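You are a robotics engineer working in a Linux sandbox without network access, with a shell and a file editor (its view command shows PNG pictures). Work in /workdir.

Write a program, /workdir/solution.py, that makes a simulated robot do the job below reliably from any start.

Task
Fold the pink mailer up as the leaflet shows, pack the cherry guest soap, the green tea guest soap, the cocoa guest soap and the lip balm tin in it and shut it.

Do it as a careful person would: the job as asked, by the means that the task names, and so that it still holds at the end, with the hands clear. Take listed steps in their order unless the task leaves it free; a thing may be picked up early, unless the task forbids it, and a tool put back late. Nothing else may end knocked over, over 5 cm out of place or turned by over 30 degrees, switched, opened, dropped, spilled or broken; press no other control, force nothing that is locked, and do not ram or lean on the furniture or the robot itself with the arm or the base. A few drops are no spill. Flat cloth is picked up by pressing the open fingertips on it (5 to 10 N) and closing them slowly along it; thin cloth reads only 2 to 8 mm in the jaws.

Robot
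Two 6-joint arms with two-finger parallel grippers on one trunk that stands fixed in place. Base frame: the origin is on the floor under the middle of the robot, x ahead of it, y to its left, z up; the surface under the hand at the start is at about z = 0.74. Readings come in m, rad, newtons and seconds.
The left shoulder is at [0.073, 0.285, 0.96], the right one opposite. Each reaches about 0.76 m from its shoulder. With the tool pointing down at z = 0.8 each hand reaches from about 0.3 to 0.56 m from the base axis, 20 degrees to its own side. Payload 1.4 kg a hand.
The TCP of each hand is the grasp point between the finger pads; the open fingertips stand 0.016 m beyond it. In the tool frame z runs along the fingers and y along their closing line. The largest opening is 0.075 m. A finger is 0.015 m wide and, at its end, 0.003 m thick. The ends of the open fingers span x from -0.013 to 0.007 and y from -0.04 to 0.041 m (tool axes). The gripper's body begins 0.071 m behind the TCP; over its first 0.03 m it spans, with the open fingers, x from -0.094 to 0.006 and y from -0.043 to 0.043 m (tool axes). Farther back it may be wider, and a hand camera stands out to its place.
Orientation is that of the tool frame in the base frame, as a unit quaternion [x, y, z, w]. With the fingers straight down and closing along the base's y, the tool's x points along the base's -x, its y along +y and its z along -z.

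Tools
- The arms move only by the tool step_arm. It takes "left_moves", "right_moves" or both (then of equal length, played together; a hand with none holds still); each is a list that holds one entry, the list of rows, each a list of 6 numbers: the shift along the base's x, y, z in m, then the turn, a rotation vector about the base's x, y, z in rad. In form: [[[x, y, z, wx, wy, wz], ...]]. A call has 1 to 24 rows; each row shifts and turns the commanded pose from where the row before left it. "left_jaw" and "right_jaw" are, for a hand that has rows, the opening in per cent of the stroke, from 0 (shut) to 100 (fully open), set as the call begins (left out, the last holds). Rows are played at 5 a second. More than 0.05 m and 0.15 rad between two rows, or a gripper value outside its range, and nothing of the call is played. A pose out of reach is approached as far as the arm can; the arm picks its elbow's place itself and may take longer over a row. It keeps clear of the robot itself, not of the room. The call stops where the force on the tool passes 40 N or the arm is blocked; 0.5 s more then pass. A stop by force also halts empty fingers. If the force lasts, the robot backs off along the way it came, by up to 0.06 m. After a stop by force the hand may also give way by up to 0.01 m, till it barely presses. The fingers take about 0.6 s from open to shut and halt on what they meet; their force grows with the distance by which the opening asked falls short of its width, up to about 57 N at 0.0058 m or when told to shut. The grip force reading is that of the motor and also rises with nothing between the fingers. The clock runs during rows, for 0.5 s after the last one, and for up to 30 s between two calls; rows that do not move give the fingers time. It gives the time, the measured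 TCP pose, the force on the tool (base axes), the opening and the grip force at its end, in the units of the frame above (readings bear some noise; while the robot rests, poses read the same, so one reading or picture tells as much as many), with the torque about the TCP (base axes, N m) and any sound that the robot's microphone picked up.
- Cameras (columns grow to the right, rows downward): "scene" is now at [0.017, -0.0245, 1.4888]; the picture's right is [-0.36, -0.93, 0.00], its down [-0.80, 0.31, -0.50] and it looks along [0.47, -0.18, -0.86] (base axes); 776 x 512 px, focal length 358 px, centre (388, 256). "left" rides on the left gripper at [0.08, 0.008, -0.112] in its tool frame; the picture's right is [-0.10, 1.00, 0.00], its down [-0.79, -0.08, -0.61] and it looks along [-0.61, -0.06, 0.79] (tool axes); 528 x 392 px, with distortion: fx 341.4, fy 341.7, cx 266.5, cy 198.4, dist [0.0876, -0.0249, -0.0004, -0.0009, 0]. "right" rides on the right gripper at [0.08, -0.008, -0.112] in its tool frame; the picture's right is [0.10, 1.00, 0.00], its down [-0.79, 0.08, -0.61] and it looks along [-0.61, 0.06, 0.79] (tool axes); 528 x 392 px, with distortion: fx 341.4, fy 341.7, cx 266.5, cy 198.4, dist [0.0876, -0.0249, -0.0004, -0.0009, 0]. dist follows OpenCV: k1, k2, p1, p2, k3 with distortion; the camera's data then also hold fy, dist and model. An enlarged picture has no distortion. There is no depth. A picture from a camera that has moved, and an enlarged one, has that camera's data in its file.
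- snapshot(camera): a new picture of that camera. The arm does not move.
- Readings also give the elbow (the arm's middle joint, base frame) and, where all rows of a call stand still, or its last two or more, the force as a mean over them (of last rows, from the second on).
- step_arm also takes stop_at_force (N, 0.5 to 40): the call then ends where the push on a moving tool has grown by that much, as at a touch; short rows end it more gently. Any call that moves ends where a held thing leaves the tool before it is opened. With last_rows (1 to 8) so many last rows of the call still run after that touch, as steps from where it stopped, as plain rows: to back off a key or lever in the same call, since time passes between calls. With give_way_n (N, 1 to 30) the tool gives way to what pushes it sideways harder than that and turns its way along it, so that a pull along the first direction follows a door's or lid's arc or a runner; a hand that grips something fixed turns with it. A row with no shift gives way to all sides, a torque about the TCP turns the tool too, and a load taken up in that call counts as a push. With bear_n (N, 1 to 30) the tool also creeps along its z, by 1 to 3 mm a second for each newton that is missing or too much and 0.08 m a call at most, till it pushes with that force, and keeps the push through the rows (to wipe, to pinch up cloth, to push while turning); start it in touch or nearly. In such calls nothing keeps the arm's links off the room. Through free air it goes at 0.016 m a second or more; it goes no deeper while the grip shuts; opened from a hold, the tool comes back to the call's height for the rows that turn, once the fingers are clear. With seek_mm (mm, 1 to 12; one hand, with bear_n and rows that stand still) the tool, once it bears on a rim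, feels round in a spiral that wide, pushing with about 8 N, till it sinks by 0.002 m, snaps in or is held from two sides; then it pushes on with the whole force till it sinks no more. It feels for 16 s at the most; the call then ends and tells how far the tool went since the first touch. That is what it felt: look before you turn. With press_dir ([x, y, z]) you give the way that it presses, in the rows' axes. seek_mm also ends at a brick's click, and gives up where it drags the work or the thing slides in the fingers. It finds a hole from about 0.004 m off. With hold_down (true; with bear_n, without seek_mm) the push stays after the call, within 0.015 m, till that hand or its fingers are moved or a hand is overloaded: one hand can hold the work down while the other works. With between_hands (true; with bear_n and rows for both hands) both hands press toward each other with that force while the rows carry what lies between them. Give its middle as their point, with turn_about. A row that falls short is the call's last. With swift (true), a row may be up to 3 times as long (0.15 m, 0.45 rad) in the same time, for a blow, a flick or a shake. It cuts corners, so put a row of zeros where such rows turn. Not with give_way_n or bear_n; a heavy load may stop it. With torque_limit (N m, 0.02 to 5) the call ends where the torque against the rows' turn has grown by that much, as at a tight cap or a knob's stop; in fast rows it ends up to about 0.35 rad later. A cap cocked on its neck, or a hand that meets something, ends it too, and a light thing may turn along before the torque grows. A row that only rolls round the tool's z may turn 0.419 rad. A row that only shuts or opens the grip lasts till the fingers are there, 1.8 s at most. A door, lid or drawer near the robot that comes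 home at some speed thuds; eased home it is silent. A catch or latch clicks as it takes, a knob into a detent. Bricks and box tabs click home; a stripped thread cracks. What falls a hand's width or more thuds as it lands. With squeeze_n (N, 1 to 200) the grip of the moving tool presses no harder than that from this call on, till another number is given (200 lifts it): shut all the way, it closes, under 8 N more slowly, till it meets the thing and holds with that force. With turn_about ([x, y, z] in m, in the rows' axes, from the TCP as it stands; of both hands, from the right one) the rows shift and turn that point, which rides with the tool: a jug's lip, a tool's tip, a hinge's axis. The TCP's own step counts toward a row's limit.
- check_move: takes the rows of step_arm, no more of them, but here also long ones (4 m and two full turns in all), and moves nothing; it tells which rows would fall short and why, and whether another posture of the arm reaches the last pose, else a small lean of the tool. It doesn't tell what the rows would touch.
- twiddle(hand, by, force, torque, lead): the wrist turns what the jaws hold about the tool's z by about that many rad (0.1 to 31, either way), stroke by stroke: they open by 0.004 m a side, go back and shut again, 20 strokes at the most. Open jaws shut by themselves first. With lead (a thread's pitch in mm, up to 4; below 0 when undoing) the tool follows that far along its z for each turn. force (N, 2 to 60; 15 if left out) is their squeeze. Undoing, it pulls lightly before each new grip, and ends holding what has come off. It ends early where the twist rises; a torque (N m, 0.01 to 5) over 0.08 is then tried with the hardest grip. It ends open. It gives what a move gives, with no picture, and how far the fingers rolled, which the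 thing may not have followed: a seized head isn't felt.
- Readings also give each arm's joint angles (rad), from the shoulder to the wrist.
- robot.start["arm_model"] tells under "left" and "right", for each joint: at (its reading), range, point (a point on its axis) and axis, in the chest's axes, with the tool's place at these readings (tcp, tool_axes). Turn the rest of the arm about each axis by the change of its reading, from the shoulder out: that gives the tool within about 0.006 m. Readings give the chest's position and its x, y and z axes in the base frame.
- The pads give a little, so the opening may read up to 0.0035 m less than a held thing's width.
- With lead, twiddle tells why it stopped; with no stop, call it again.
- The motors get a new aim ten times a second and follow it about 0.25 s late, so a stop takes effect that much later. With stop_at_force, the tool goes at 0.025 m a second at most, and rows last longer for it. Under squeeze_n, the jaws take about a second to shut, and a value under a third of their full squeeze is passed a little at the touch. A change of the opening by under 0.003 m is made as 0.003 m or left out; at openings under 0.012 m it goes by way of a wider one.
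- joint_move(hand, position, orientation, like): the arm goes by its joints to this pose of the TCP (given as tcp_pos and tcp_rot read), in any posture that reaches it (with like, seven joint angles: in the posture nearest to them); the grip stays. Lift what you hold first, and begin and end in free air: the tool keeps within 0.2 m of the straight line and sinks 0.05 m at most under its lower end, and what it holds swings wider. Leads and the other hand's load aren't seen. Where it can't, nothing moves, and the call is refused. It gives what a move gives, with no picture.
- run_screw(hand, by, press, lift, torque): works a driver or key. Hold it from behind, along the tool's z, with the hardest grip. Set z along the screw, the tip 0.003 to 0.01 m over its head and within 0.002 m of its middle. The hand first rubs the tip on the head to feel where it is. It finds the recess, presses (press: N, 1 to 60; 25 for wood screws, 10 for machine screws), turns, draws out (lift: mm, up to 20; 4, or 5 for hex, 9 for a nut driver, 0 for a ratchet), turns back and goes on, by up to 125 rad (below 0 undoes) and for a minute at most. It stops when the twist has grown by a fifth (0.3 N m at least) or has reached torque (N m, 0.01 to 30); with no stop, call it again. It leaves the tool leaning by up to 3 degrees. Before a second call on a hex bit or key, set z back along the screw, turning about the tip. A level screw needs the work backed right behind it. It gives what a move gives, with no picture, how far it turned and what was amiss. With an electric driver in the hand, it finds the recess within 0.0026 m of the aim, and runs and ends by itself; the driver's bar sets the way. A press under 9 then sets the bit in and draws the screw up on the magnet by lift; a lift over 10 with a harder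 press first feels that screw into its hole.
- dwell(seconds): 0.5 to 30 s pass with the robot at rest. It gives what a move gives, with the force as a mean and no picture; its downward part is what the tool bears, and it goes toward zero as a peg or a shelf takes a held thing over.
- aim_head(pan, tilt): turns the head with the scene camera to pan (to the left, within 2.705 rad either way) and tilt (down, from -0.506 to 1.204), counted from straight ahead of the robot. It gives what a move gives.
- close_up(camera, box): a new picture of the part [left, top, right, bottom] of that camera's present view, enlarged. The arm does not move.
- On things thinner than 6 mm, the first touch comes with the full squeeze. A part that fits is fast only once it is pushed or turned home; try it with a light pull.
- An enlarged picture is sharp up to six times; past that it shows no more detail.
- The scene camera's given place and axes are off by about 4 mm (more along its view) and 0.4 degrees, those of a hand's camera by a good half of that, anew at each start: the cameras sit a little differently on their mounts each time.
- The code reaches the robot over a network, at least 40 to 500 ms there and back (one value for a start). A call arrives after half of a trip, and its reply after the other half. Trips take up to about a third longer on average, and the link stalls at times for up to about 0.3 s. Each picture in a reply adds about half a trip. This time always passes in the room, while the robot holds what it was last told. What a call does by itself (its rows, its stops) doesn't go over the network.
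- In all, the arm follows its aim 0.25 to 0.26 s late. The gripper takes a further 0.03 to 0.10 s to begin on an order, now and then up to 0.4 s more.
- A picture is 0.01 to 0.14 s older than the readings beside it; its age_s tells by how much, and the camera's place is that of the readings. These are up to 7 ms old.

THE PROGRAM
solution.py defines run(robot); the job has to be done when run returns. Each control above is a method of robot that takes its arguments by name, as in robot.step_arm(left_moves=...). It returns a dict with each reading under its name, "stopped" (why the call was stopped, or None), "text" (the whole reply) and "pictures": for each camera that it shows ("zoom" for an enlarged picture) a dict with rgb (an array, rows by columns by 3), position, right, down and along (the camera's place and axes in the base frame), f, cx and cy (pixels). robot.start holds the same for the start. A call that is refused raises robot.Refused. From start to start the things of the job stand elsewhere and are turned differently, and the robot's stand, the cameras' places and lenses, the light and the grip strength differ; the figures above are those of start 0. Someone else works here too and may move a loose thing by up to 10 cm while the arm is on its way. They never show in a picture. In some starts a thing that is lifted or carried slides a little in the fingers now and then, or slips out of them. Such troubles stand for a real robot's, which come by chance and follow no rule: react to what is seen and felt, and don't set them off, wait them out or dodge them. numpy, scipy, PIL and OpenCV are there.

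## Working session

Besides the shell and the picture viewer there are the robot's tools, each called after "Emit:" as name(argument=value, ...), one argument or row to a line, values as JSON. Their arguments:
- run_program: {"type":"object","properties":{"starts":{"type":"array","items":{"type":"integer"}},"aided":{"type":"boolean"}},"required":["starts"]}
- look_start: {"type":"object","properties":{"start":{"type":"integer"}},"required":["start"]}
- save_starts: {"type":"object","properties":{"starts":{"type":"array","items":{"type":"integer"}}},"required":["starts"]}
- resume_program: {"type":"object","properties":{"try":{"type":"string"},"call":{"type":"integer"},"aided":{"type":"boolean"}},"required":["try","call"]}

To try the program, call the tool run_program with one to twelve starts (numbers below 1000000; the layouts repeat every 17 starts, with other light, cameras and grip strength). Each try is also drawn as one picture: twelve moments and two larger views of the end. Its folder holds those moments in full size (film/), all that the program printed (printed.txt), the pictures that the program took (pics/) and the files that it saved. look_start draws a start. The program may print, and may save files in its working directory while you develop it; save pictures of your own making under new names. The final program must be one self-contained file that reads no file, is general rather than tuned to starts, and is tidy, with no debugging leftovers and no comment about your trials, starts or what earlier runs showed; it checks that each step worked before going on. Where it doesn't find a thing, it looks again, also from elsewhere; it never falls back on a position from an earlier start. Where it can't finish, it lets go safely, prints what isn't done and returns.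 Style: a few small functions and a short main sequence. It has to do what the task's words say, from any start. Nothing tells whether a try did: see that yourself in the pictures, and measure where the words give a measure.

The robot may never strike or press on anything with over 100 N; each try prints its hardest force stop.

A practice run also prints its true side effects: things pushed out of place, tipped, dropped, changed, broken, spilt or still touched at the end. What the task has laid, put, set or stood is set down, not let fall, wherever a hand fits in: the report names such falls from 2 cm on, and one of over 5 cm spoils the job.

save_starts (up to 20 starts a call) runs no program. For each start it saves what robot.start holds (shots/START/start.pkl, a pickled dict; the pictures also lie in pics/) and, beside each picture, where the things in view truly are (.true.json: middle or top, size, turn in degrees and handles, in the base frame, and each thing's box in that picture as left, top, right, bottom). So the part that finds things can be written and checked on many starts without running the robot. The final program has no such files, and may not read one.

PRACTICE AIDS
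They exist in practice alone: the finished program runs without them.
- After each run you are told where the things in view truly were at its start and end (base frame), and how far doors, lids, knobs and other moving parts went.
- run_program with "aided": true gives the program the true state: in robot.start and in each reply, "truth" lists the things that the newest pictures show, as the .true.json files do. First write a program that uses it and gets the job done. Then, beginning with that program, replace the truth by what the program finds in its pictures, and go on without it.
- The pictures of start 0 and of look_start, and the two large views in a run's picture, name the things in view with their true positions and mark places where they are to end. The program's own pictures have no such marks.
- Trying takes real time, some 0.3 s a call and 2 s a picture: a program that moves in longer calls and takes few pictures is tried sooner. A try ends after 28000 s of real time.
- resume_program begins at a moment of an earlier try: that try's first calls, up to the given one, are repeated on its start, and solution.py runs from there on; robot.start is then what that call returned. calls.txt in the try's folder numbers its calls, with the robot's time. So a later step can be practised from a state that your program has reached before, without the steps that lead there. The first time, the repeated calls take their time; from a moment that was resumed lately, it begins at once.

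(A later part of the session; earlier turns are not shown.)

```bash
cd /workdir; cat src/e_rig.py src/f_sight.py
```

```text
class Ground:
    """What is known of the table: its front edge, and how far each cell is from anything on it and from anything tall."""
    CELLS = grid(np.arange(0, 1100, 10), np.arange(-900, 800, 10), [TABLE]).reshape(110, 170, 3)

    def __init__(self):
        self.seen, self.bare = np.zeros((2, 2, 110, 170))
        self.edge, self.distances = 0.0, np.full((2, 110, 170), 200.0)

    def add(self, view, M):
        """Takes in a view with the flat mailer at M: a place is empty if bare table shows behind it."""
        table = np.maximum(view.wood, cv2.dilate(view.cover(M, {}), np.ones((11, 11))))
        for k, height in enumerate((0, 100)):
            points = apply(inv(view.C), self.CELLS + height * Z)
            clear = (view.sample(view.clear, points) > 0.99) & (points[..., 2] > 100)
            self.seen[k] += clear
            self.bare[k] += clear & (view.sample(table, points) > 0.7)

    def settle(self):
        empty = self.bare > 0.15 * self.seen
        row = np.argmax(empty[0, :, 50:120].mean(1) > 0.5)
        taken = np.uint8([~empty[0], ~empty[0] & ~empty[1] & (self.seen[1] > 0)])
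        taken[0, :row + 2] = taken[1, :row + 20] = 0
        taken = [cv2.morphologyEx(layer, cv2.MORPH_OPEN, np.ones((size, size))) for layer, size in zip(taken, (3, 5))]
        self.edge, self.distances = 10.0 * row, 10 * np.array([cv2.distanceTransform(1 - t, cv2.DIST_L2, 5) for t in taken]) - 5

    def gap(self, points):
        """How far these points are from the things that stand about."""
        cells = np.clip(np.int32((points[..., :2] - self.CELLS[0, 0, :2]) / 10 + 0.5), 0, [109, 169])
        low, tall = np.maximum(self.distances[:, cells[..., 0], cells[..., 1]], 0)
        return np.minimum(np.hypot(low, np.maximum(points[..., 2] - TABLE - 26, 0)),
                          np.hypot(tall, np.maximum(points[..., 2] - TABLE - 330, 0)))


class Rig:
    """The robot with what it knows: the mailer's place M, its creases' angles, the table and the scene camera's place."""

    def __init__(self, robot):
        self.robot, self.reply = robot, robot.start
        self.hands = {name: Hand(self, name) for name in SIDE}
        self.M, self.angles, self.ground, self.goods = pose([400, 0, TABLE]), {}, Ground(), {}
        self.scene = camera_pose(robot.start["pictures"]["scene"])
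        self.random, self.heard, self.packed = np.random.default_rng(0), "", []

    def send(self, aims, **options):
        """One call that leads each given hand through its list of joint angles, a row for each."""
        for hand, path in aims.items():
            poses = chain(hand.name, np.array([hand.aim, *path]))[6] @ TCP
            options[hand.name + "_moves"] = [[(gap(A, B) / [1000, 1000, 1000, 1, 1, 1]).tolist() for A, B in zip(poses, poses[1:])]]
        try:
            self.reply = self.robot.step_arm(**options)
        except self.robot.Refused as refusal:
            raise Trouble(f"a move was refused: {refusal}")
        self.heard += self.reply.get("heard") or ""
        stopped = self.reply["stopped"] or next((name for name in self.reply if "out of reach" in name), None)
        for hand in self.hands.values():
            hand.read(self.reply)
            hand.aim = hand.q if stopped else aims.get(hand, [hand.aim])[-1]
        return stopped

    def play(self, paths, step=30.0, turn=0.12, rest=0, patience=3, **options):
        """Leads each given hand through its joint angles in rows of at most step and turn. It goes on after a stop that only
        tells of something leaving the fingers, and more lightly after a block: the steps check for themselves what they did."""
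        rows = {hand: hand.rows(path, step, turn) for hand, path in paths.items()}
        count = max(map(len, rows.values())) + rest
        rows = {hand: np.array((r + r[-1:] * count)[:count]) for hand, r in rows.items()}
        for i in range(0, count, 24):
            left = {hand: np.array([hand.aim]) for hand in self.hands.values()}
            stopped = self.send({hand: r[i:i + 24] for hand, r in rows.items()}, **options)
            if stopped:
                row = re.search(r"row (\d+).*(left the tool|blocked)", stopped)
                require(row and patience, stopped)
                left.update({hand: r[min(i + int(row[1]), count) - 1:] for hand, r in rows.items()})
                eased = {hand: r - 0.15 * (r[0] - hand.q) * (row[2] == "blocked" and f"({hand.name}" in stopped) for hand, r in left.items()}
                return self.play(eased, step, turn, 0, patience - 1, **options)


# A key is a pose of a hand in the mailer's frame, with how it pushes there, its opening, and the creases' angles then.
Key = namedtuple("Key", "T force point torque jaw state")


def key(p, R, force=ZERO, point=ZERO, torque=ZERO, jaw=0, **state):
    """The key that puts a point of the hand at p."""
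    return Key(pose(p - R @ np.asarray(point, float), R), np.asarray(force, float), point, torque, jaw, state)


def backed(k, back=0, up=0):
    return k._replace(T=pose(up * Z) @ k.T @ pose(-back * Z), force=ZERO, torque=ZERO)


def tool(yaw, lean=0, toward=0):
    """Fingers down, turned by yaw, then leaned to point toward that azimuth."""
    return rot(rot(Z, toward) @ -Y, lean) @ rot(Z, yaw) @ DOWN


def tilt(yaw, pitch, lean=0):
    """Fingers down, turned by yaw, pitched to point toward the lid, then leaned to point away from the hand's own side."""
    return rot(X, -lean) @ rot(Y, -pitch) @ tool(yaw)


ANY_WAY = np.array([tool(yaw, lean, toward) for lean in range(0, 91, 10) for toward in range(0, 360 if lean else 1, 20)
                    for yaw in range(0, 360, 15)])
AMPLE, LEAST = np.array([14, 25, 16, 10, 22.0]), np.array([6, 15, 22, 18, 12.0])
WEIGHTS = np.array([4, 4, 3, 2, 2, 1])


def worry(room):
    """A cost for rows of the slack to the joints' ends and the gaps to shelf, laid table, mailer and other arm."""
    short = np.maximum(1 - room / AMPLE, 0)
    return (8 * short ** 2 + 2 * short + 0.3 * np.maximum(1 - room / (2.5 * AMPLE), 0)).sum(-1)


class Hand(Arm):
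    """An arm at work. Its keys and the names of side panels are told as for the left hand, and mirrored for the right."""

    def __init__(self, rig, name):
        super().__init__(name, rig.reply)
        self.rig, self.mirror = rig, np.diag([1.0, SIDE[name], 1, 1])
        self.held = self.grip = self.bearing = self.fetched = None
        self.idle = self.locked = False

    @property
    def mate(self):
        return self.rig.hands[OTHER[self.name]]

    @property
    def radii(self):
        return np.where(AT_TIP, 30, RADII) if self.fetched else RADII

    def own(self, name):
        return f"{self.name}_{name}" if "left_" + name in PANELS else name

    def angles(self, state):
        own = {self.own(name): angle * (SIDE[self.name] if name == "roll" else 1) for name, angle in state.items()}
        return {**self.rig.angles, **own}

    def expect(self, **state):
        self.rig.angles = self.angles(state)

    def angle(self, name):
        return self.rig.angles.get(self.own(name), 0.0)

    def panel(self, name, **state):
        return self.mirror @ frames(np.eye(4), self.angles(state))[self.own(name)] @ self.mirror

    def local(self, T):
        return self.mirror @ inv(self.rig.M) @ T @ self.mirror

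    def place(self):
        return self.local(self.tip())

    def posture(self, T, M=None):
        return self.solve((self.rig.M if M is None else M) @ self.mirror @ T @ self.mirror)

    def command(self, k, M=None):
        S = self.mirror[:3, :3]
        W = (self.rig.M if M is None else M)[:3, :3] @ S
        return self.leaning(self.posture(k.T, M), W @ k.force, S @ k.point, W @ k.torque * SIDE[self.name])

    def room(self, q, opening, state=None, skip=(), mates=None, touching=True, aim=None):
        """For joint angles: the slack to the joints' ends (degrees) and the gaps to shelf, laid table, mailer and other arm.
        The mailer counts if a state is given; the other arm as it stands, unless its postures and openings are given.
        The robot keeps its own margin to itself, and goes by the commands for that."""
        read, true = spheres(self.name, q if aim is None else aim, opening), self.balls(q, opening)
        use = ~AT_TIP if touching else RADII > 0
        balls, radii, mate = true[..., use, :], self.radii[use], self.mate
        gaps = [np.degrees(np.minimum(q - LOW, HIGH - q).min(-1)), np.minimum(shelf_gap(read), shelf_gap(true) + 5),
                (balls[..., 2] - radii).min(-1) - TABLE, *np.full((2, *q.shape[:-1]), 99.0)]
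        if "ground" not in skip:
            gaps[2] = np.minimum(gaps[2], (self.rig.ground.gap(balls) - radii).min(-1))
        if state is not None:
            parts, skip = frames(self.rig.M, self.angles(state)), [self.own(name) for name in skip]
            gaps[3] = solid_gap(balls, radii, [PRISMS[n] @ inv(T) for n, T in parts.items() if n not in skip])
        for other, width in [(mate.q, mate.opening)] if mates is None else mates:
            gaps[4] = np.minimum(gaps[4], arm_gap(true, mate.balls(other, width)) - 8)
            gaps[4] = np.minimum(gaps[4], arm_gap(read, spheres(mate.name, mate.aim if mates is None else other, width)) - 28)
        return np.stack(gaps, -1)

    def choose(self, keys, cost=0, **options):
        """Of keys that each hold the same number of poses, those poses that leave most room; with their number and cost."""
        postures, commands = np.array([self.posture(k.T) for k in keys]), np.array([self.command(k) for k in keys])
        slack = np.minimum(np.minimum(postures, commands) - LOW, HIGH - np.maximum(postures, commands)).min((0, 2))
        cost = cost + 200 * np.maximum(abs(commands - postures).max((0, 2)) - 0.125, 0) + 100 * np.maximum(0.1 - slack, 0)
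        some = np.flatnonzero(slack >= min(slack.max(), 0.05))
        rooms = [self.room(q[some], k.jaw, k.state, aim=aim[some], **options) for q, aim, k in zip(postures, commands, keys)]
        cost = cost[some] + worry(np.min(rooms, 0))
        best = some[cost.argmin()]
        return [k._replace(T=k.T[best]) for k in keys], best, cost.min()

    def rows(self, path, step, turn):
        rows = []
        require((abs(np.clip(path, LOW, HIGH) - path) < [0.1, 0.1, 1.2, 0.1, 0.1, 0.1]).all(), f"the {self.name} hand does not reach there")
        path = np.clip(path, LOW, HIGH)
        for a, b in zip([self.aim, *path], path):
            fine = chain(self.name, np.linspace(a, b, 7))[6] @ TCP
            d = np.array([gap(A, B) for A, B in zip(fine, fine[1:])])
            rows += list(np.linspace(a, b, int(6 * max(norm(d[:, :3]).max() / step, norm(d[:, 3:]).max() / turn)) + 2)[1:])
        return rows

    def claim(self, path):
        """Sends the other hand aside if it stands idle in the way."""
        self.idle = False
        if self.mate.idle and self.room(np.array([self.aim, *path]), self.opening)[:, 4].min() < LEAST[4]:
            self.mate.park()

    def go(self, *path, jaw=None, along={}, **options):
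        self.claim(path)
        if jaw is not None:
            options[self.name + "_jaw"] = float(np.clip(jaw / 0.75, 0, 100))
        self.rig.play({self: path or [self.aim], **along}, **options)

    def do(self, *keys, keep=0, **options):
        """Goes through the keys, keeping so much of how far it now trails; the other hand, if it bears down, leans against it."""
        mate, along = self.mate, {}
        if mate.bearing is not None:
            along[mate] = [mate.leaning(mate.bearing, (self.rig.M @ self.mirror)[:3, :2] @ keys[-1].force[:2] * -0.45)]
        keys = [keys[0], *(b._replace(T=T) for a, b in zip(keys, keys[1:])
                           for T in between(a.T, b.T, int(norm(gap(a.T, b.T)[3:]) / 0.3) + 1))]
        self.go(*[self.command(k) + keep * (self.aim - self.q) for k in keys], along=along, **options)

    def bear(self, k, **options):
        """Holds the mailer down with this key from now on."""
        self.go(self.command(k), **options)
        self.bearing = self.aim

    def route(self, goal, opening):
        """A clear way through joint space, by growing a tree from either end and then cutting corners."""
        start, random, k = self.aim, self.rig.random, 0
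        ends = self.room(np.array([start, goal]), opening, {}, touching=False)

        def clear(a, b):
            q, need = np.linspace(a, b, int(norm((b - a) * WEIGHTS) / 0.1) + 2), LEAST * (1 if k < 400 else 0.5)
            for end, at in zip(ends, (start, goal)):
                need = np.minimum(need, end - 2 + 12 * norm((q - at) * WEIGHTS)[:, None])
            return (self.room(q, opening, {}, touching=False) >= need).all()

        trees, way = [[[start]], [[goal]]], [start, goal] if clear(start, goal) else None
        for k in range(1000):
            if way:
                break
            mine, theirs = trees[k % 2], trees[1 - k % 2]
            to = np.clip(start + random.random() * (goal - start) + random.normal(0, 0.2 + k % 400 / 600, 6), LOW, HIGH)
            branch = min(mine, key=lambda b: norm((b[-1] - to) * WEIGHTS))
            to = branch[-1] + (to - branch[-1]) * min(1, random.uniform(0.3, 1.5) / norm((to - branch[-1]) * WEIGHTS))
            if clear(branch[-1], to):
                mine.append(branch + [to])
                near = min(theirs, key=lambda b: norm((b[-1] - to) * WEIGHTS))
                if clear(to, near[-1]):
                    way = (mine[-1] + near[::-1])[::1 - 2 * (k % 2)]
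        require(way, f"the {self.name} hand finds no clear way")
        short = [0]
        while short[-1] < len(way) - 1:
            i = short[-1]
            short.append(next(j for j in range(len(way) - 1, i, -1) if j == i + 1 or clear(way[i], way[j])))
        return [way[i] for i in short[1:]]

    def travel(self, goal, jaw=None):
        """Goes through free air; briskly, unless it carries something."""
        pace = dict(step=75, turn=0.27, swift=True, rest=1) if not self.fetched else {}
        self.claim([goal])
        for q in self.route(goal, max(jaw or 0, self.opening)):
            self.go(q, jaw=jaw, **pace)

    def park(self):
        poses = pose(grid([240, 300], [350, 410], [930, 990]) * [1, SIDE[self.name], 1], tool(20 * SIDE[self.name]))
        q = self.solve(poses)
        self.travel(q[(worry(self.room(q, 75, {}, touching=False)) + 0.1 * norm(q - self.q)).argmin()])
        self.idle = True

    def withdraw(self, back=0, up=0, jaw=None):
        """Stops pushing, opens the fingers if told to, and draws back along them and upward."""
        self.held = self.bearing = None
        if jaw is not None:
            self.go(self.q)
            self.go(jaw=jaw, rest=1, squeeze_n=200)
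        T = pose(up * Z) @ self.tip() @ pose(-back * Z)
        q = self.solve(pose(np.outer([0, 0.02, 0.05, 0.1], shoulder(self.name) - T[:3, 3])) @ T)
        self.go(self.q, np.clip(q[np.argmax(q[:, 2] > LOW[2] + 0.1)], LOW, HIGH))


# Spread of an arm's errors: six joint offsets, the camera's mount, the shift and the tilt of the arm's foot.
ERRORS = np.array([0.02, 0.01, 0.015, 0.045, 0.045, 0.045, 2.5, 2.5, 2.5, 0.004, 0.004, 0.004, 9, 9, 6, 0.008, 0.008])


def look(rig, hand=None, around=None):
    """A new view: all that a hand's camera sees, or the scene camera's picture, or its part around these points."""
    camera = hand.name if hand else "scene"
    first = rig.robot.start["pictures"][camera]
    size = np.array(first["rgb"].shape[1::-1])
    low, high = np.zeros(2), size
    if around is not None:
        points = apply(inv(rig.scene), around)
        pixels, rim = points[:, :2] / points[:, 2:] * first["f"] + [first["cx"], first["cy"]], 70 * first["f"] / points[:, 2].mean()
        low, high = np.clip(pixels.min(0) - rim, 0, size - 80), np.clip(pixels.max(0) + rim, 80, size)
    picture = rig.robot.close_up(camera=camera, box=[int(k) for k in (*low, *high)])["pictures"]["zoom"]
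    if hand:
        hand.q = joints(camera, camera_pose(picture) @ inv(hand.mount))
    return View(picture, hand.camera() if hand else rig.scene, np.concatenate([h.body() for h in rig.hands.values()]))


def overview(rig):
    return look(rig, around=MAILER.edges(panels(rig.M, rig.angles))[0])


def viewpoints(hand, targets, distance):
    """Joint angles with plenty of room from which the hand's camera sees one of the targets above its fingers."""
    sight = ANY_WAY @ hand.mount[:3, :3] @ [0, -0.2, 0.98]
    ways, sight = ANY_WAY[sight[:, 2] < -0.6], sight[sight[:, 2] < -0.6]
    q = hand.solve(pose(np.array(targets)[:, None] - distance * sight - ways @ hand.mount[:3, 3], ways)).reshape(-1, 6)
    q = q[((q > LOW + 0.25) & (q < HIGH - 0.25)).all(1)]
    return q[(hand.room(q, 75, {}, touching=False) > [0, 45, 90, 45, 50]).all(1) & (hand.balls(q, 75)[..., 0].max(1) < 560)]


def unlike(q, start, count):
    """So many of these joint angles, as unlike each other as can be, in a short order from start."""
    chosen = [start]
    for _ in range(min(count, len(q))):
        chosen.append(q[norm((q[:, None] - chosen) * [1, 1, 1, 1, 1.3, 0.7]).min(1).argmax()])
    order = [chosen.pop(0)]
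    while chosen:
        order.append(chosen.pop(abs(np.array(chosen) - order[-1]).max(1).argmin()))
    return order[1:]


def view_from(hand, target, distance=360, avoid=()):
    """Takes the hand's camera to a near place from which the other arm does not hide the target, and looks."""
    q = viewpoints(hand, [target], distance)
    require(len(q), f"the {hand.name} hand finds no place to look from")
    line, others = hand.camera(q)[:, None, :3, 3] - target, hand.mate.body()
    along = np.clip(((others[:, :3] - target) * line).sum(-1) / distance ** 2, 0.25, 1)
    hidden = ramp((norm(target + along[..., None] * line - others[:, :3]) - others[:, 3]).min(1), 90, 0)
    cost = 3 * hidden + 0.4 * abs(q - hand.q).max(1) - line[:, 0, 2] / distance + sum(3 * ramp(norm(q - a), 1.5, 0) for a in avoid)
    hand.travel(q[cost.argmin()])
    hand.idle = True
    return look(hand.rig, hand)


def place_camera(view, M, spread, sure):
    """Where a camera truly is as seen from the flat mailer at M, with the covariance; nothing if the view is poor."""
    near = M if sure else seek_mailer([view], M, {}, 50, 10)[0]
    x, covariance, count, share = fit(MAILER, [view], [view.pink], lambda x: panels(view.C @ inv(view.C @ nudge(x)) @ near, {}),
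                                      np.repeat(spread, 3), (24, 16, 10, 6, 3, 2, 2)[2 * sure:])
    return (inv(near) @ view.C @ nudge(x), covariance) if count > 70 and share > 0.55 else ()


def fit_errors(rig, sights):
    """Sets the arms' errors and the mailer's place so that they explain where the hands' cameras were found."""
    hands = list(rig.hands.values())

    def misfit(x):
        M, errors, out = rig.M @ slide(*x[34:]), dict(zip(hands, x[:34].reshape(2, 17) * ERRORS)), [x[:34], x[34:] / 50]
        for hand, q, found, covariance in sights:
            weight = np.linalg.cholesky(np.linalg.inv(covariance + np.diag([0.7] * 3 + [0.0012] * 3) ** 2)).T
            out.append(weight @ gap(np.eye(4), inv(M @ found) @ hand.camera(q, errors[hand])))
        return np.concatenate(out)

    x = np.r_[hands[0].errors / ERRORS, hands[1].errors / ERRORS, ZERO]
    result = least_squares(misfit, x, loss="soft_l1", f_scale=3, max_nfev=12, ftol=1e-3)
    rig.M = rig.M @ slide(*result.x[34:])
    hands[0].errors, hands[1].errors = result.x[:34].reshape(2, 17) * ERRORS
    return np.sqrt(np.mean(result.fun[37:] ** 2))


def calibrate(rig, hand, sights):
    """Shows the flat mailer to a hand's camera from many sides, and then the table beside it. Returns the pictures."""
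    side, shots = SIDE[hand.name] * Y, []
    for targets, count in ((apply(rig.M, [ZERO, 80 * X, 70 * side]), 8), ([rig.M[:3, 3] + 60 * X + 300 * side], 2)):
        for q in unlike(viewpoints(hand, targets, 360), hand.q, count):
            hand.travel(q)
            view = look(rig, hand)
            shots.append((hand, hand.q, view.picture, view.balls))
            if found := place_camera(view, rig.M, (20, 0.07), False):
                sights.append((hand, hand.q, *found))
                fit_errors(rig, sights)
    hand.park()
    return shots


def survey(rig):
    """Finds the flat mailer, measures the errors of the arms and of the scene camera on it, and maps the table."""
    hands, sights = list(rig.hands.values()), []
    views = [look(rig, hand) for hand in hands]
    for hand in hands:
        hand.errors = np.zeros(17)
        hand.park()
    rig.M = seek_mailer(views + [look(rig)], rig.M, {}, 250, 60)[0]
    before = overview(rig)
    shots = calibrate(rig, hands[0], sights) + calibrate(rig, hands[1], sights)
    after = overview(rig)
    for _ in range(2):
        sights = [(hand, q, *found) for hand, q, picture, balls in shots
                  if (found := place_camera(View(picture, hand.camera(q), balls), rig.M, (20, 0.07), True))]
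        require(all(sum(s[0] is hand for s in sights) > 4 for hand in hands), "the mailer is not seen well")
        misfit = fit_errors(rig, sights)
    require(misfit < 2.5, "the views of the mailer do not agree")
    found = [place_camera(view, rig.M, (12, 0.012), False) for view in (before, after)]
    require(all(found) and norm(gap(inv(found[0][0]), inv(found[1][0]))[:3]) < 5, "the mailer does not lie where it lay")
    rig.scene = rig.M @ found[1][0]
    views = [View(picture, hand.camera(q), balls) for hand, q, picture, balls in shots] + [look(rig)]
    for view in views:
        rig.ground.add(view, rig.M)
    rig.ground.settle()
    return views


def track(rig, views, loose={}):
    """Brings the mailer's place and angles up to date; loose names creases that may be far off, and by how much."""
    names, tries = list(PANELS)[1:], []
    weights = [(2 * v.pink - 1) * v.clear * (norm(v.C[:3, 3] - rig.M[:3, 3]) / v.f) ** 2 for v in views]
    for wide in (False, True):
        M, angles = seek_mailer(views, rig.M, rig.angles, 125, 30)[0] if wide else rig.M, dict(rig.angles)
        for name, doubt in loose.items():
            angles[name] = max(angles.get(name, 0) + np.linspace(-2, 2, 21) * doubt, key=lambda a: sum(
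                (v.cover(M, {**angles, name: a}) * w).sum() for v, w in zip(views, weights)) - 80 * ((a - angles.get(name, 0)) / doubt) ** 2)
        first = np.array([angles.get(name, 0.0) for name in names])
        spread = [6 if name in loose else 2.5 if abs(a) > 5 else 0.7 for name, a in zip(names, first)]
        x, _, count, share = fit(MAILER, views, [v.pink for v in views],
                                 lambda x: panels(M @ slide(*x[:3]), dict(zip(names, first + x[3:]))),
                                 [8, 8, 3, *spread], (14, 9, 6, 4, 3, 3))
        tries.append((count, share, M @ slide(*x[:3]), dict(zip(names, first + x[3:]))))
        if share > 0.6:
            break
    count, share, M, angles = max(tries, key=lambda t: t[0])
    if count > 50 and share > 0.35:
        rig.M, rig.angles = M, angles
    return count > 50 and share > 0.35


def inspect(hand, **loose):
    """Has a good look at the mailer with this free hand and the scene camera; again from elsewhere if need be."""
    rig, tried = hand.rig, []
    for _ in range(3):
        view = view_from(hand, apply(rig.M, [10, 30 * SIDE[hand.name], 40]), avoid=tried)
        if track(rig, [view, overview(rig)], {hand.own(name): doubt for name, doubt in loose.items()}):
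            return
        tried.append(hand.q)
    raise Trouble("the mailer is not found")


def arrive(hand, k):
    """Takes the hand to a key in free air, and makes sure there that the mailer still stands where it stood."""
    rig = hand.rig
    for _ in range(3):
        hand.travel(hand.posture(k.T), k.jaw)
        before = rig.M
        if not track(rig, [look(rig, hand), overview(rig)]):
            inspect(hand)
        elif norm(gap(before, rig.M) * [1, 1, 1, 150, 150, 150]) < 10:
            return
    raise Trouble("the mailer does not stay in its place")
```

```bash
cd /workdir; cat src/g_moves.py src/h_walls.py
```

```text
# Corners of the two shut fingers, and the ways in which a hand may press down with them.
FINGERS = np.array([(x, side * y, z) for z, back, y in ((0, -6, 3), (-10, -14, 4), (-20, -23, 5.5), (-30, -31, 7), (-42, -41, 11),
                                                        (-55, -52, 15), (-70, -75, 20)) for x in (back, 6) for side in (1, -1)])
PALM = np.array([6.0, 0, -87])
PRESSING = ANY_WAY[ANY_WAY[:, 2, 2] < -0.63][::2]


def under(hand, names, spot, push, off=0, **state):
    """Every way to lay the shut fingers against the outer face of a panel (and those level with it), with a cost for each."""
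    T = hand.panel(names[0], **state)
    ways = T[:3, :3].T @ ANY_WAY
    points = [*spot, 0] + FINGERS @ ways.transpose(0, 2, 1)
    sides = [PRISMS.get("left_" + name, PRISMS.get(name))[:8] for name in names]
    within = np.min([(points[..., :2] @ planes[:, :2].T + planes[:, 3]).max(-1) for planes in sides], 0) < 2
    depth = np.where(within, points[..., 2], 0).max(1) + off
    k = key(apply(T, [*spot, 0] - np.outer(depth, Z)), ANY_WAY, push * T[:3, 2], **state)
    return k, np.where(ways[:, 2, 2] > -0.72, depth / 40, 99)


def sweep(hand, stages, most=180, **options):
    """One key of each stage, so that the hand has room all along and turns little, and by most degrees at a time."""
    ways, total, last = None, None, None
    for k, cost in stages:
        q = hand.posture(k.T)
        some = np.flatnonzero((np.minimum(q - LOW, HIGH - q).min(1) > 0.08) & (cost < 99))
        require(len(some), f"the {hand.name} hand does not reach there")
        q, R = q[some], k.T[some, :3, :3].reshape(-1, 9)
        cost = cost[some] + worry(hand.room(q, k.jaw, k.state, **options))
        if ways is None:
            ways, total = some[:, None], cost
        else:
            steps = 1.5 * ((q * q).sum(1)[:, None] + (last[0] ** 2).sum(1) - 2 * q @ last[0].T) + total
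            steps += 50 * (R @ last[1].T < 1 + 2 * np.cos(np.radians(most)))
            ways, total = np.c_[ways[steps.argmin(1)], some], cost + steps.min(1)
        last = q, R
    return [k._replace(T=k.T[i]) for (k, _), i in zip(stages, ways[total.argmin()])]


def push_round(hand, name, table, seconds, follower="lid"):
    """Folds a small flap by pushing from behind, holds it so that the crease sets, and goes back the same way.
    The table has rows of its angle, the spot on it, the force, the distance from it, and the angle of a crease that gives way."""
    table = np.array(table, float)
    table = np.insert(table, range(1, len(table)), (table[1:] + table[:-1]) / 2, 0)
    stages = [under(hand, [name], spot, push, off, **{name: angle, follower: other}) for angle, *spot, push, off, other in table]
    keys = sweep(hand, [(backed(stages[0][0], 35), stages[0][1]), *stages], 23)
    arrive(hand, keys[0])
    hand.do(*keys[1:], step=20, rest=5 * seconds)
    require(norm(hand.push()) < 9, f"the {hand.own(name)} does not fold")
    hand.do(*map(backed, keys[-2:4:-1]), backed(keys[5], 30, 35))
    hand.expect(**{name: 0.56 * table[-1, 0]})


def touch_down(hand, k):
    """Sets the fingertips down gently, from just above the key."""
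    hand.do(backed(k, up=9), keep=0.5)
    hand.do(k._replace(force=-4 * Z), step=4, turn=0.02)


def pinch(spot, heading, flip):
    """Poses in the flat drawing that hold the card by its faces, the fingers pointing along heading."""
    along = turns(2, np.radians(heading)) @ X
    across = np.multiply.outer(flip, Z)
    return pose(np.insert(np.float64(spot), 2, CARD / 2, -1), np.stack([np.cross(across, along), across, along], -1))


def carry(hand, force=ZERO, torque=ZERO, point=ZERO, **state):
    """The key in which the hand has its panel when the creases stand so."""
    return Key(hand.panel(hand.held, **state) @ hand.grip, np.asarray(force, float), point, np.asarray(torque, float), 3, state)


def note_grip(hand, name, **state):
    """Checks that the fingers are shut on the card, and notes where they have it."""
    require(0.8 < hand.opening < 4.5, f"the {hand.name} hand does not hold the {name} panel")
    T = inv(hand.panel(name, **state)) @ hand.place()
    hand.held, hand.grip = name, pinch(T[:2, 3], azimuth(T[:3, 2]), np.sign(T[2, 1]))
    return hand.grip


def take(hand, name, grips, states=({},), cost=0):
    """Takes a standing panel by its faces, with that one of the grips that leaves most room in all the states."""
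    keys = [Key(hand.panel(name, **state) @ grips, ZERO, ZERO, ZERO, 3, state) for state in states]
    keys = hand.choose([backed(keys[0], 48)._replace(jaw=45), *keys], cost, skip=[name, PANELS[name][0]])[0]
    arrive(hand, keys[0])
    hand.do(keys[1], step=20)
    hand.go(jaw=0, rest=2, squeeze_n=200)
    note_grip(hand, name, **states[0])


def best_place(rig, jobs, effort=0.3, together=True):
    """Where on the table the mailer leaves the hands most room for these (hand, key) jobs and can be slid to; and the cost."""
    x, y, yaw = rig.M[0, 3], rig.M[1, 3], azimuth(rig.M[:3, 0])
    moves = grid(np.arange(-120, 200, 15), np.arange(-150, 151, 15), np.arange(-42, 43, 6))
    moves = moves[(abs(x + moves[:, 0] - 410) < 100) & (abs(yaw + moves[:, 2]) < 46) | ~moves.any(1)]
    cost = 0.006 * norm(moves * [1, 1, 2.5]) + effort * moves.any(1)
    rim = MAILER.edges(panels(np.eye(4), rig.angles))[0][::7]
    now = rig.ground.gap(apply(rig.M, rim)).min()
    for part in (0.33, 0.67, 1):
        places = pose(TABLE * Z) @ slide(*([x, y, yaw] + part * moves).T)
        cost += 0.4 * np.maximum(min(22, now + 12 * (part == 1)) - rig.ground.gap(apply(places, rim)).min(1), 0)
    cost += 0.4 * np.maximum(rig.ground.edge + 15 - apply(places, [(-64, 100, 0), (-64, -100, 0)])[..., 0].min(1), 0)
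    places, cost = places[cost.argsort()[:1500]], np.sort(cost)[:1500]
    for hand in dict(jobs):
        keys = [k for h, k in jobs if h is hand]
        mates = [(hand.mate.posture(carry(hand.mate).T, places), 3)] if together and hand.mate.held else ()
        rooms = [hand.room(hand.posture(k.T, places), k.jaw, mates=mates) for k in keys]
        cost += worry(np.min(rooms, 0))
        tips = apply(places @ hand.mirror, [k.T[:3, 3] for k in keys])
        cost += 0.4 * np.where(tips[..., 2] < TABLE + 5, np.maximum(rig.ground.edge + 20 - tips[..., 0], 0), 0).max(1)
    return places[cost.argmin()], cost.min()


def drag(rig, goal):
    """Draws the flat mailer toward the goal, with a fingertip of each hand pressed on it; it follows about half the way."""
    hands, keys = list(rig.hands.values()), {}
    for hand in hands:
        k = key((30, 125, 2), PRESSING, -4 * Z)
        there = k._replace(T=hand.local(goal) @ k.T)
        keys[hand] = hand.choose([k, there], 4 * abs(PRESSING[:, 1, 2] + 0.2), mates=())[0][0]
    for hand in hands:
        arrive(hand, backed(keys[hand], up=30))
    for hand in hands:
        touch_down(hand, keys[hand])
    for hand, k in keys.items():
        keys[hand] = k._replace(T=hand.place(), force=k.force + 2 * unit(apply(hand.local(goal), k.T[:3, 3]) - k.T[:3, 3]))
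    rig.play({hand: [hand.command(k, M) for M in between(rig.M, goal, 8)] for hand, k in keys.items()}, rest=1)
    rig.M = between(rig.M, goal, 2)[0]
    for hand in hands:
        hand.withdraw(up=40)
    if not track(rig, [*(look(rig, hand) for hand in hands), overview(rig)]):
        inspect(hands[0])


def let_go(hand):
    """Opens the fingers and takes them clear: back along themselves off a pinched panel or from under a flap, else upward."""
    upward = hand.held in ("base", None) and hand.place()[1, 3] < 120
    hand.withdraw(jaw=max(hand.opening, 40), back=0 if upward else 55, up=75 if upward else 0)
    hand.idle = True


def press_down(hand, **options):
    hand.bear(carry(hand, -12 * Z, point=0.6 * PALM * (hand.held == "base")), **options)


def shift(hand, goal):
    """Slides the mailer by the wall that the hand holds."""
    if not np.allclose(goal, hand.rig.M):
        hand.go(*[hand.command(carry(hand, -2 * Z), M) for M in between(hand.rig.M, goal, 6)], step=18)
        hand.rig.M = goal


def tipped(hand, **state):
    """The key in which the hand has the box tipped toward its own side."""
    if hand.held == "base":
        return carry(hand, -5 * Z, -200 * X, 0.6 * PALM, roll=-13)
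    return carry(hand, 0.5 * Z, -50 * X, roll=-18, lift=45, **state)


def hold_box(hand, jobs, **loose):
    """Has the hand slide the box that it holds to the best place for the other hand's jobs, and press it down there."""
    shift(hand, best_place(hand.rig, jobs(hand.mate))[0])
    press_down(hand)
    inspect(hand.mate, **loose)
    hand.grip = hand.place() if hand.held == "base" else note_grip(hand, hand.held)


# A finger gets under the flat front wall so: it butts against the edge with one corner of its tip, then rolls over onto
# the other corner and leans, which wedges the edge up. The floor then swings up while the other hand pins the back wall.
EDGE, LEAD, TRAIL, BUTT = np.array([(-127, 50, 0), (-6, -37.5, 0), (6, -37.5, 0), (6.3, 0, -2)])
SWUNG = dict(swing=72, back=72, front=-3)


def prying(yaw, roll, lean):
    return rot(Y, -lean) @ rot(X, -roll) @ tool(yaw - 90)


def butt_keys(more=0):
    return [key(EDGE + [u, 0, z], prying(8, 0, 9), force, LEAD, jaw=75)
            for u, z, force in ((-14, 25, ZERO), (-14, 8, ZERO), (-11, -1, -(3 + more) * Z), (0, -1, BUTT + more * (X - Z)))]


def wedge_keys(corner):
    return [key(corner, prying(*way), part * BUTT, TRAIL, jaw=75) for *way, part in ((8, 20, 9, 1), (-3, 28, 34, 1), (0, 28, 40, 0.8))]


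def swing_keys():
    return [key(apply(frames(np.eye(4), dict(swing=b, front=f))["front"], EDGE + [0, 4, 1]), prying(0, 25, lean),
                rot(Y, b) @ [push, 0, 1.3], [0, -jaw / 2, -depth], jaw=jaw, swing=b, back=b, front=f)
            for b, f, depth, lean, jaw, push in ((8, 3, 8, 40, 75, 3), (16, 5, 12, 40, 75, 3), (30, 8, 25, 40, 75, 2),
                                                 (44, 8, 38, 38, 25, 1), (44, 8, 38, 38, 3, 0))]


def entry_keys():
    return [butt_keys()[3], wedge_keys(EDGE + 12 * Y)[2], *swing_keys()[1:4]]


def held_key(hand, **state):
    return Key(hand.panel("front", **state) @ pinch((-96, 41), -23, 1), ZERO, ZERO, ZERO, 3, {})


def front_jobs(hand):
    return [(hand, k) for k in (*entry_keys(), held_key(hand, **SWUNG), held_key(hand, front=48), held_key(hand, front=90))] + \
           [(hand.mate, key(p, tilt(0, *way))) for p, way in (((98, -40, 3), (8, 32)), ((140, 105, 65), (5, 55)))]


def lay_out(rig):
    """Slides the flat mailer to where a hand gets under its front wall best; returns that hand."""
    for _ in range(8):
        cost, goal, hand = min(((*best_place(rig, front_jobs(hand), 1.0)[::-1], hand) for hand in rig.hands.values()), key=lambda c: c[0])
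        if np.allclose(goal, rig.M):
            break
        drag(rig, goal)
    return hand


def pin_back_wall(hand):
    mate, spots = hand.mate, np.array([(98, v, 2) for v in (-30, -10, 10)])
    k = key(np.repeat(spots, len(PRESSING), 0), np.tile(PRESSING, (3, 1, 1)), [-3, 0, -15])
    k = hand.choose([k, k._replace(state=SWUNG)], np.repeat([0, 0.5, 1], len(PRESSING)),
                    mates=[(mate.posture(e.T), e.jaw) for e in (*entry_keys(), held_key(mate, **SWUNG))])[0][0]
    arrive(hand, backed(k, up=30))
    touch_down(hand, k)
    hand.bear(k._replace(T=hand.place(), force=-14 * Z), step=8, turn=0.06)


def butt(hand):
    """Slides a fingertip along the table against the front edge; pressing harder if it hops onto the card."""
    for more in (1, 2.5, 4):
        hover, low, down, against = butt_keys(more)
        arrive(hand, hover)
        hand.do(low, keep=0.5)
        hand.do(down, step=5, turn=0.03)
        hand.do(against, step=6, turn=0.04)
        if apply(hand.place(), LEAD)[0] < EDGE[0] + 16:
            return
        hand.withdraw(up=25)
    raise Trouble("the finger does not catch the front edge")


def take_front_wall(hand):
    hand.park()
    pin_back_wall(hand.mate)
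    butt(hand)
    hand.do(*wedge_keys(apply(hand.place(), TRAIL)), turn=0.11)
    *swing, narrow, shut = swing_keys()
    hand.do(*swing, step=20)
    hand.do(narrow, jaw=25, step=20)
    hand.do(shut, jaw=0, rest=2, squeeze_n=200)
    hand.expect(swing=47, back=47, front=6)
    note_grip(hand, "front")


def break_back_crease(hand):
    """Swings the floor further up while the other hand pins the back wall, then lays it down with the front wall half up."""
    hand.do(*[carry(hand, rot(Y, b) @ [1, 0, 1], swing=b, front=SWUNG["front"]) for b in (60, SWUNG["swing"])], step=20, rest=10)
    hand.expect(**SWUNG)
    hand.mate.withdraw(back=70)
    hand.mate.park()
    hand.do(*[carry(hand, -Z, 150 * Y, swing=b, front=f) for b, f in ((55, 8), (35, 22), (15, 38))])
    hand.do(carry(hand, -4 * Z, 200 * Y, swing=0, front=48), step=15)
    hand.expect(swing=0, back=26, front=48)


def behind_lid(hand, care, *stages):
    """Keys that push the lid from behind, for stages of a spot on it, a force, a distance and a state. The first is in free air.
    Care tells how much it matters that the fingers touch with their tips."""
    stages = [under(hand, ["lid", "wing"], spot, push, off, lid=1.5 * push, **state) for spot, push, off, state in stages]
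    return sweep(hand, [(k, care * cost ** 2) for k, cost in [(backed(stages[0][0], 70), stages[0][1]), *stages]], 30)


def floor_key(hand):
    """The fingers stand open round the front wall that they held, and the inner one presses on the floor."""
    R = carry(hand, front=95).T[:3, :3]
    return key((-26, hand.grip[1, 3], CARD), R, -12 * Z, [0, 37.5 * np.sign(R[0, 1]), 0], jaw=75)


def lid_jobs(hand):
    return [(hand, key(p, tilt(0, *way))) for p, way in (((165, 90, 75), (-8, 78)), ((112, 76, 90), (-15, 65)), ((60, 66, 90), (-18, 45)))] + \
           [(hand.mate, k) for k in (carry(hand.mate), tipped(hand.mate, front=38), carry(hand.mate, front=90), floor_key(hand.mate))]


def raise_front_wall(hand):
    hand.bearing = None
    hand.do(*[carry(hand, -4 * Z, 250 * Y, front=f) for f in (60, 76, 91)])
    hand.expect(front=90)
    hand.do(carry(hand, -2 * Z))


def pin_floor(hand):
    k = floor_key(hand)
    hand.go(jaw=75, rest=2)
    touch_down(hand, k)
    hand.bear(k._replace(T=hand.place()), step=8, turn=0.06)
    hand.expect(front=58)


def regain_front_wall(hand):
    hand.bearing = None
    hand.do(carry(hand, front=90))
    hand.go(jaw=0, rest=4)
    hand.expect(front=90)
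    note_grip(hand, "front")
    press_down(hand)


def raise_back_wall(hand):
    """Gets behind the lid while the other hand tips the box, and breaks the back crease while it pins the floor.
    Then it overfolds the back wall and waits for the crease to set, with the front wall leaned out of the lid's way."""
    rig, mate = hand.rig, hand.mate
    hold_box(mate, lid_jobs, back=15)
    first = hand.angle("back")
    outside, beneath, *keys, returning, clear = behind_lid(
        hand, 10, ((176, 90), 0, 18, dict(roll=18, lift=24, swing=9, back=min(first, 20))),
        *((spot, push, off, dict(back=max(back, first + 18), front=front)) for spot, push, off, back, front in (
            ((176, 88), 0.5, 0, 42, 90), ((176, 84), 1, 0, 62, 90), ((170, 78), 1.5, 0, 80, 90), ((162, 70), 2, 0, 100, 90),
            ((156, 66), 2.5, 0, 120, 70), ((152, 62), 3, 0, 142, 50), ((160, 80), 0, 10, 110, 50), ((170, 100), 0, 25, 84, 50))))
    arrive(hand, backed(outside, 15))
    mate.bear(tipped(mate, front=38))
    hand.do(outside, beneath)
    mate.do(carry(mate, -3 * Z), step=15)
    raise_front_wall(mate)
    pin_floor(mate)
    hand.expect(back=max(first, 34))
    track(rig, [look(rig, hand), overview(rig)], {"back": 10, "front": 10})
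    hand.do(keys[0], keep=0.6, step=20)
    hand.do(*keys[1:4], step=20, rest=5)
    hand.do(*map(backed, keys[2:0:-1]))
    regain_front_wall(mate)
    for k in keys[2:]:
        mate.bearing = mate.command(carry(mate, -11 * Z, front=k.state["front"]))
        hand.do(k, step=20, rest=30 * (k is keys[-1]))
    hand.do(returning, clear)
    hand.expect(back=70, lid=0, front=50)
    inspect(hand, back=30)
    require(hand.angle("back") > 55, "the back wall does not stay up")
```

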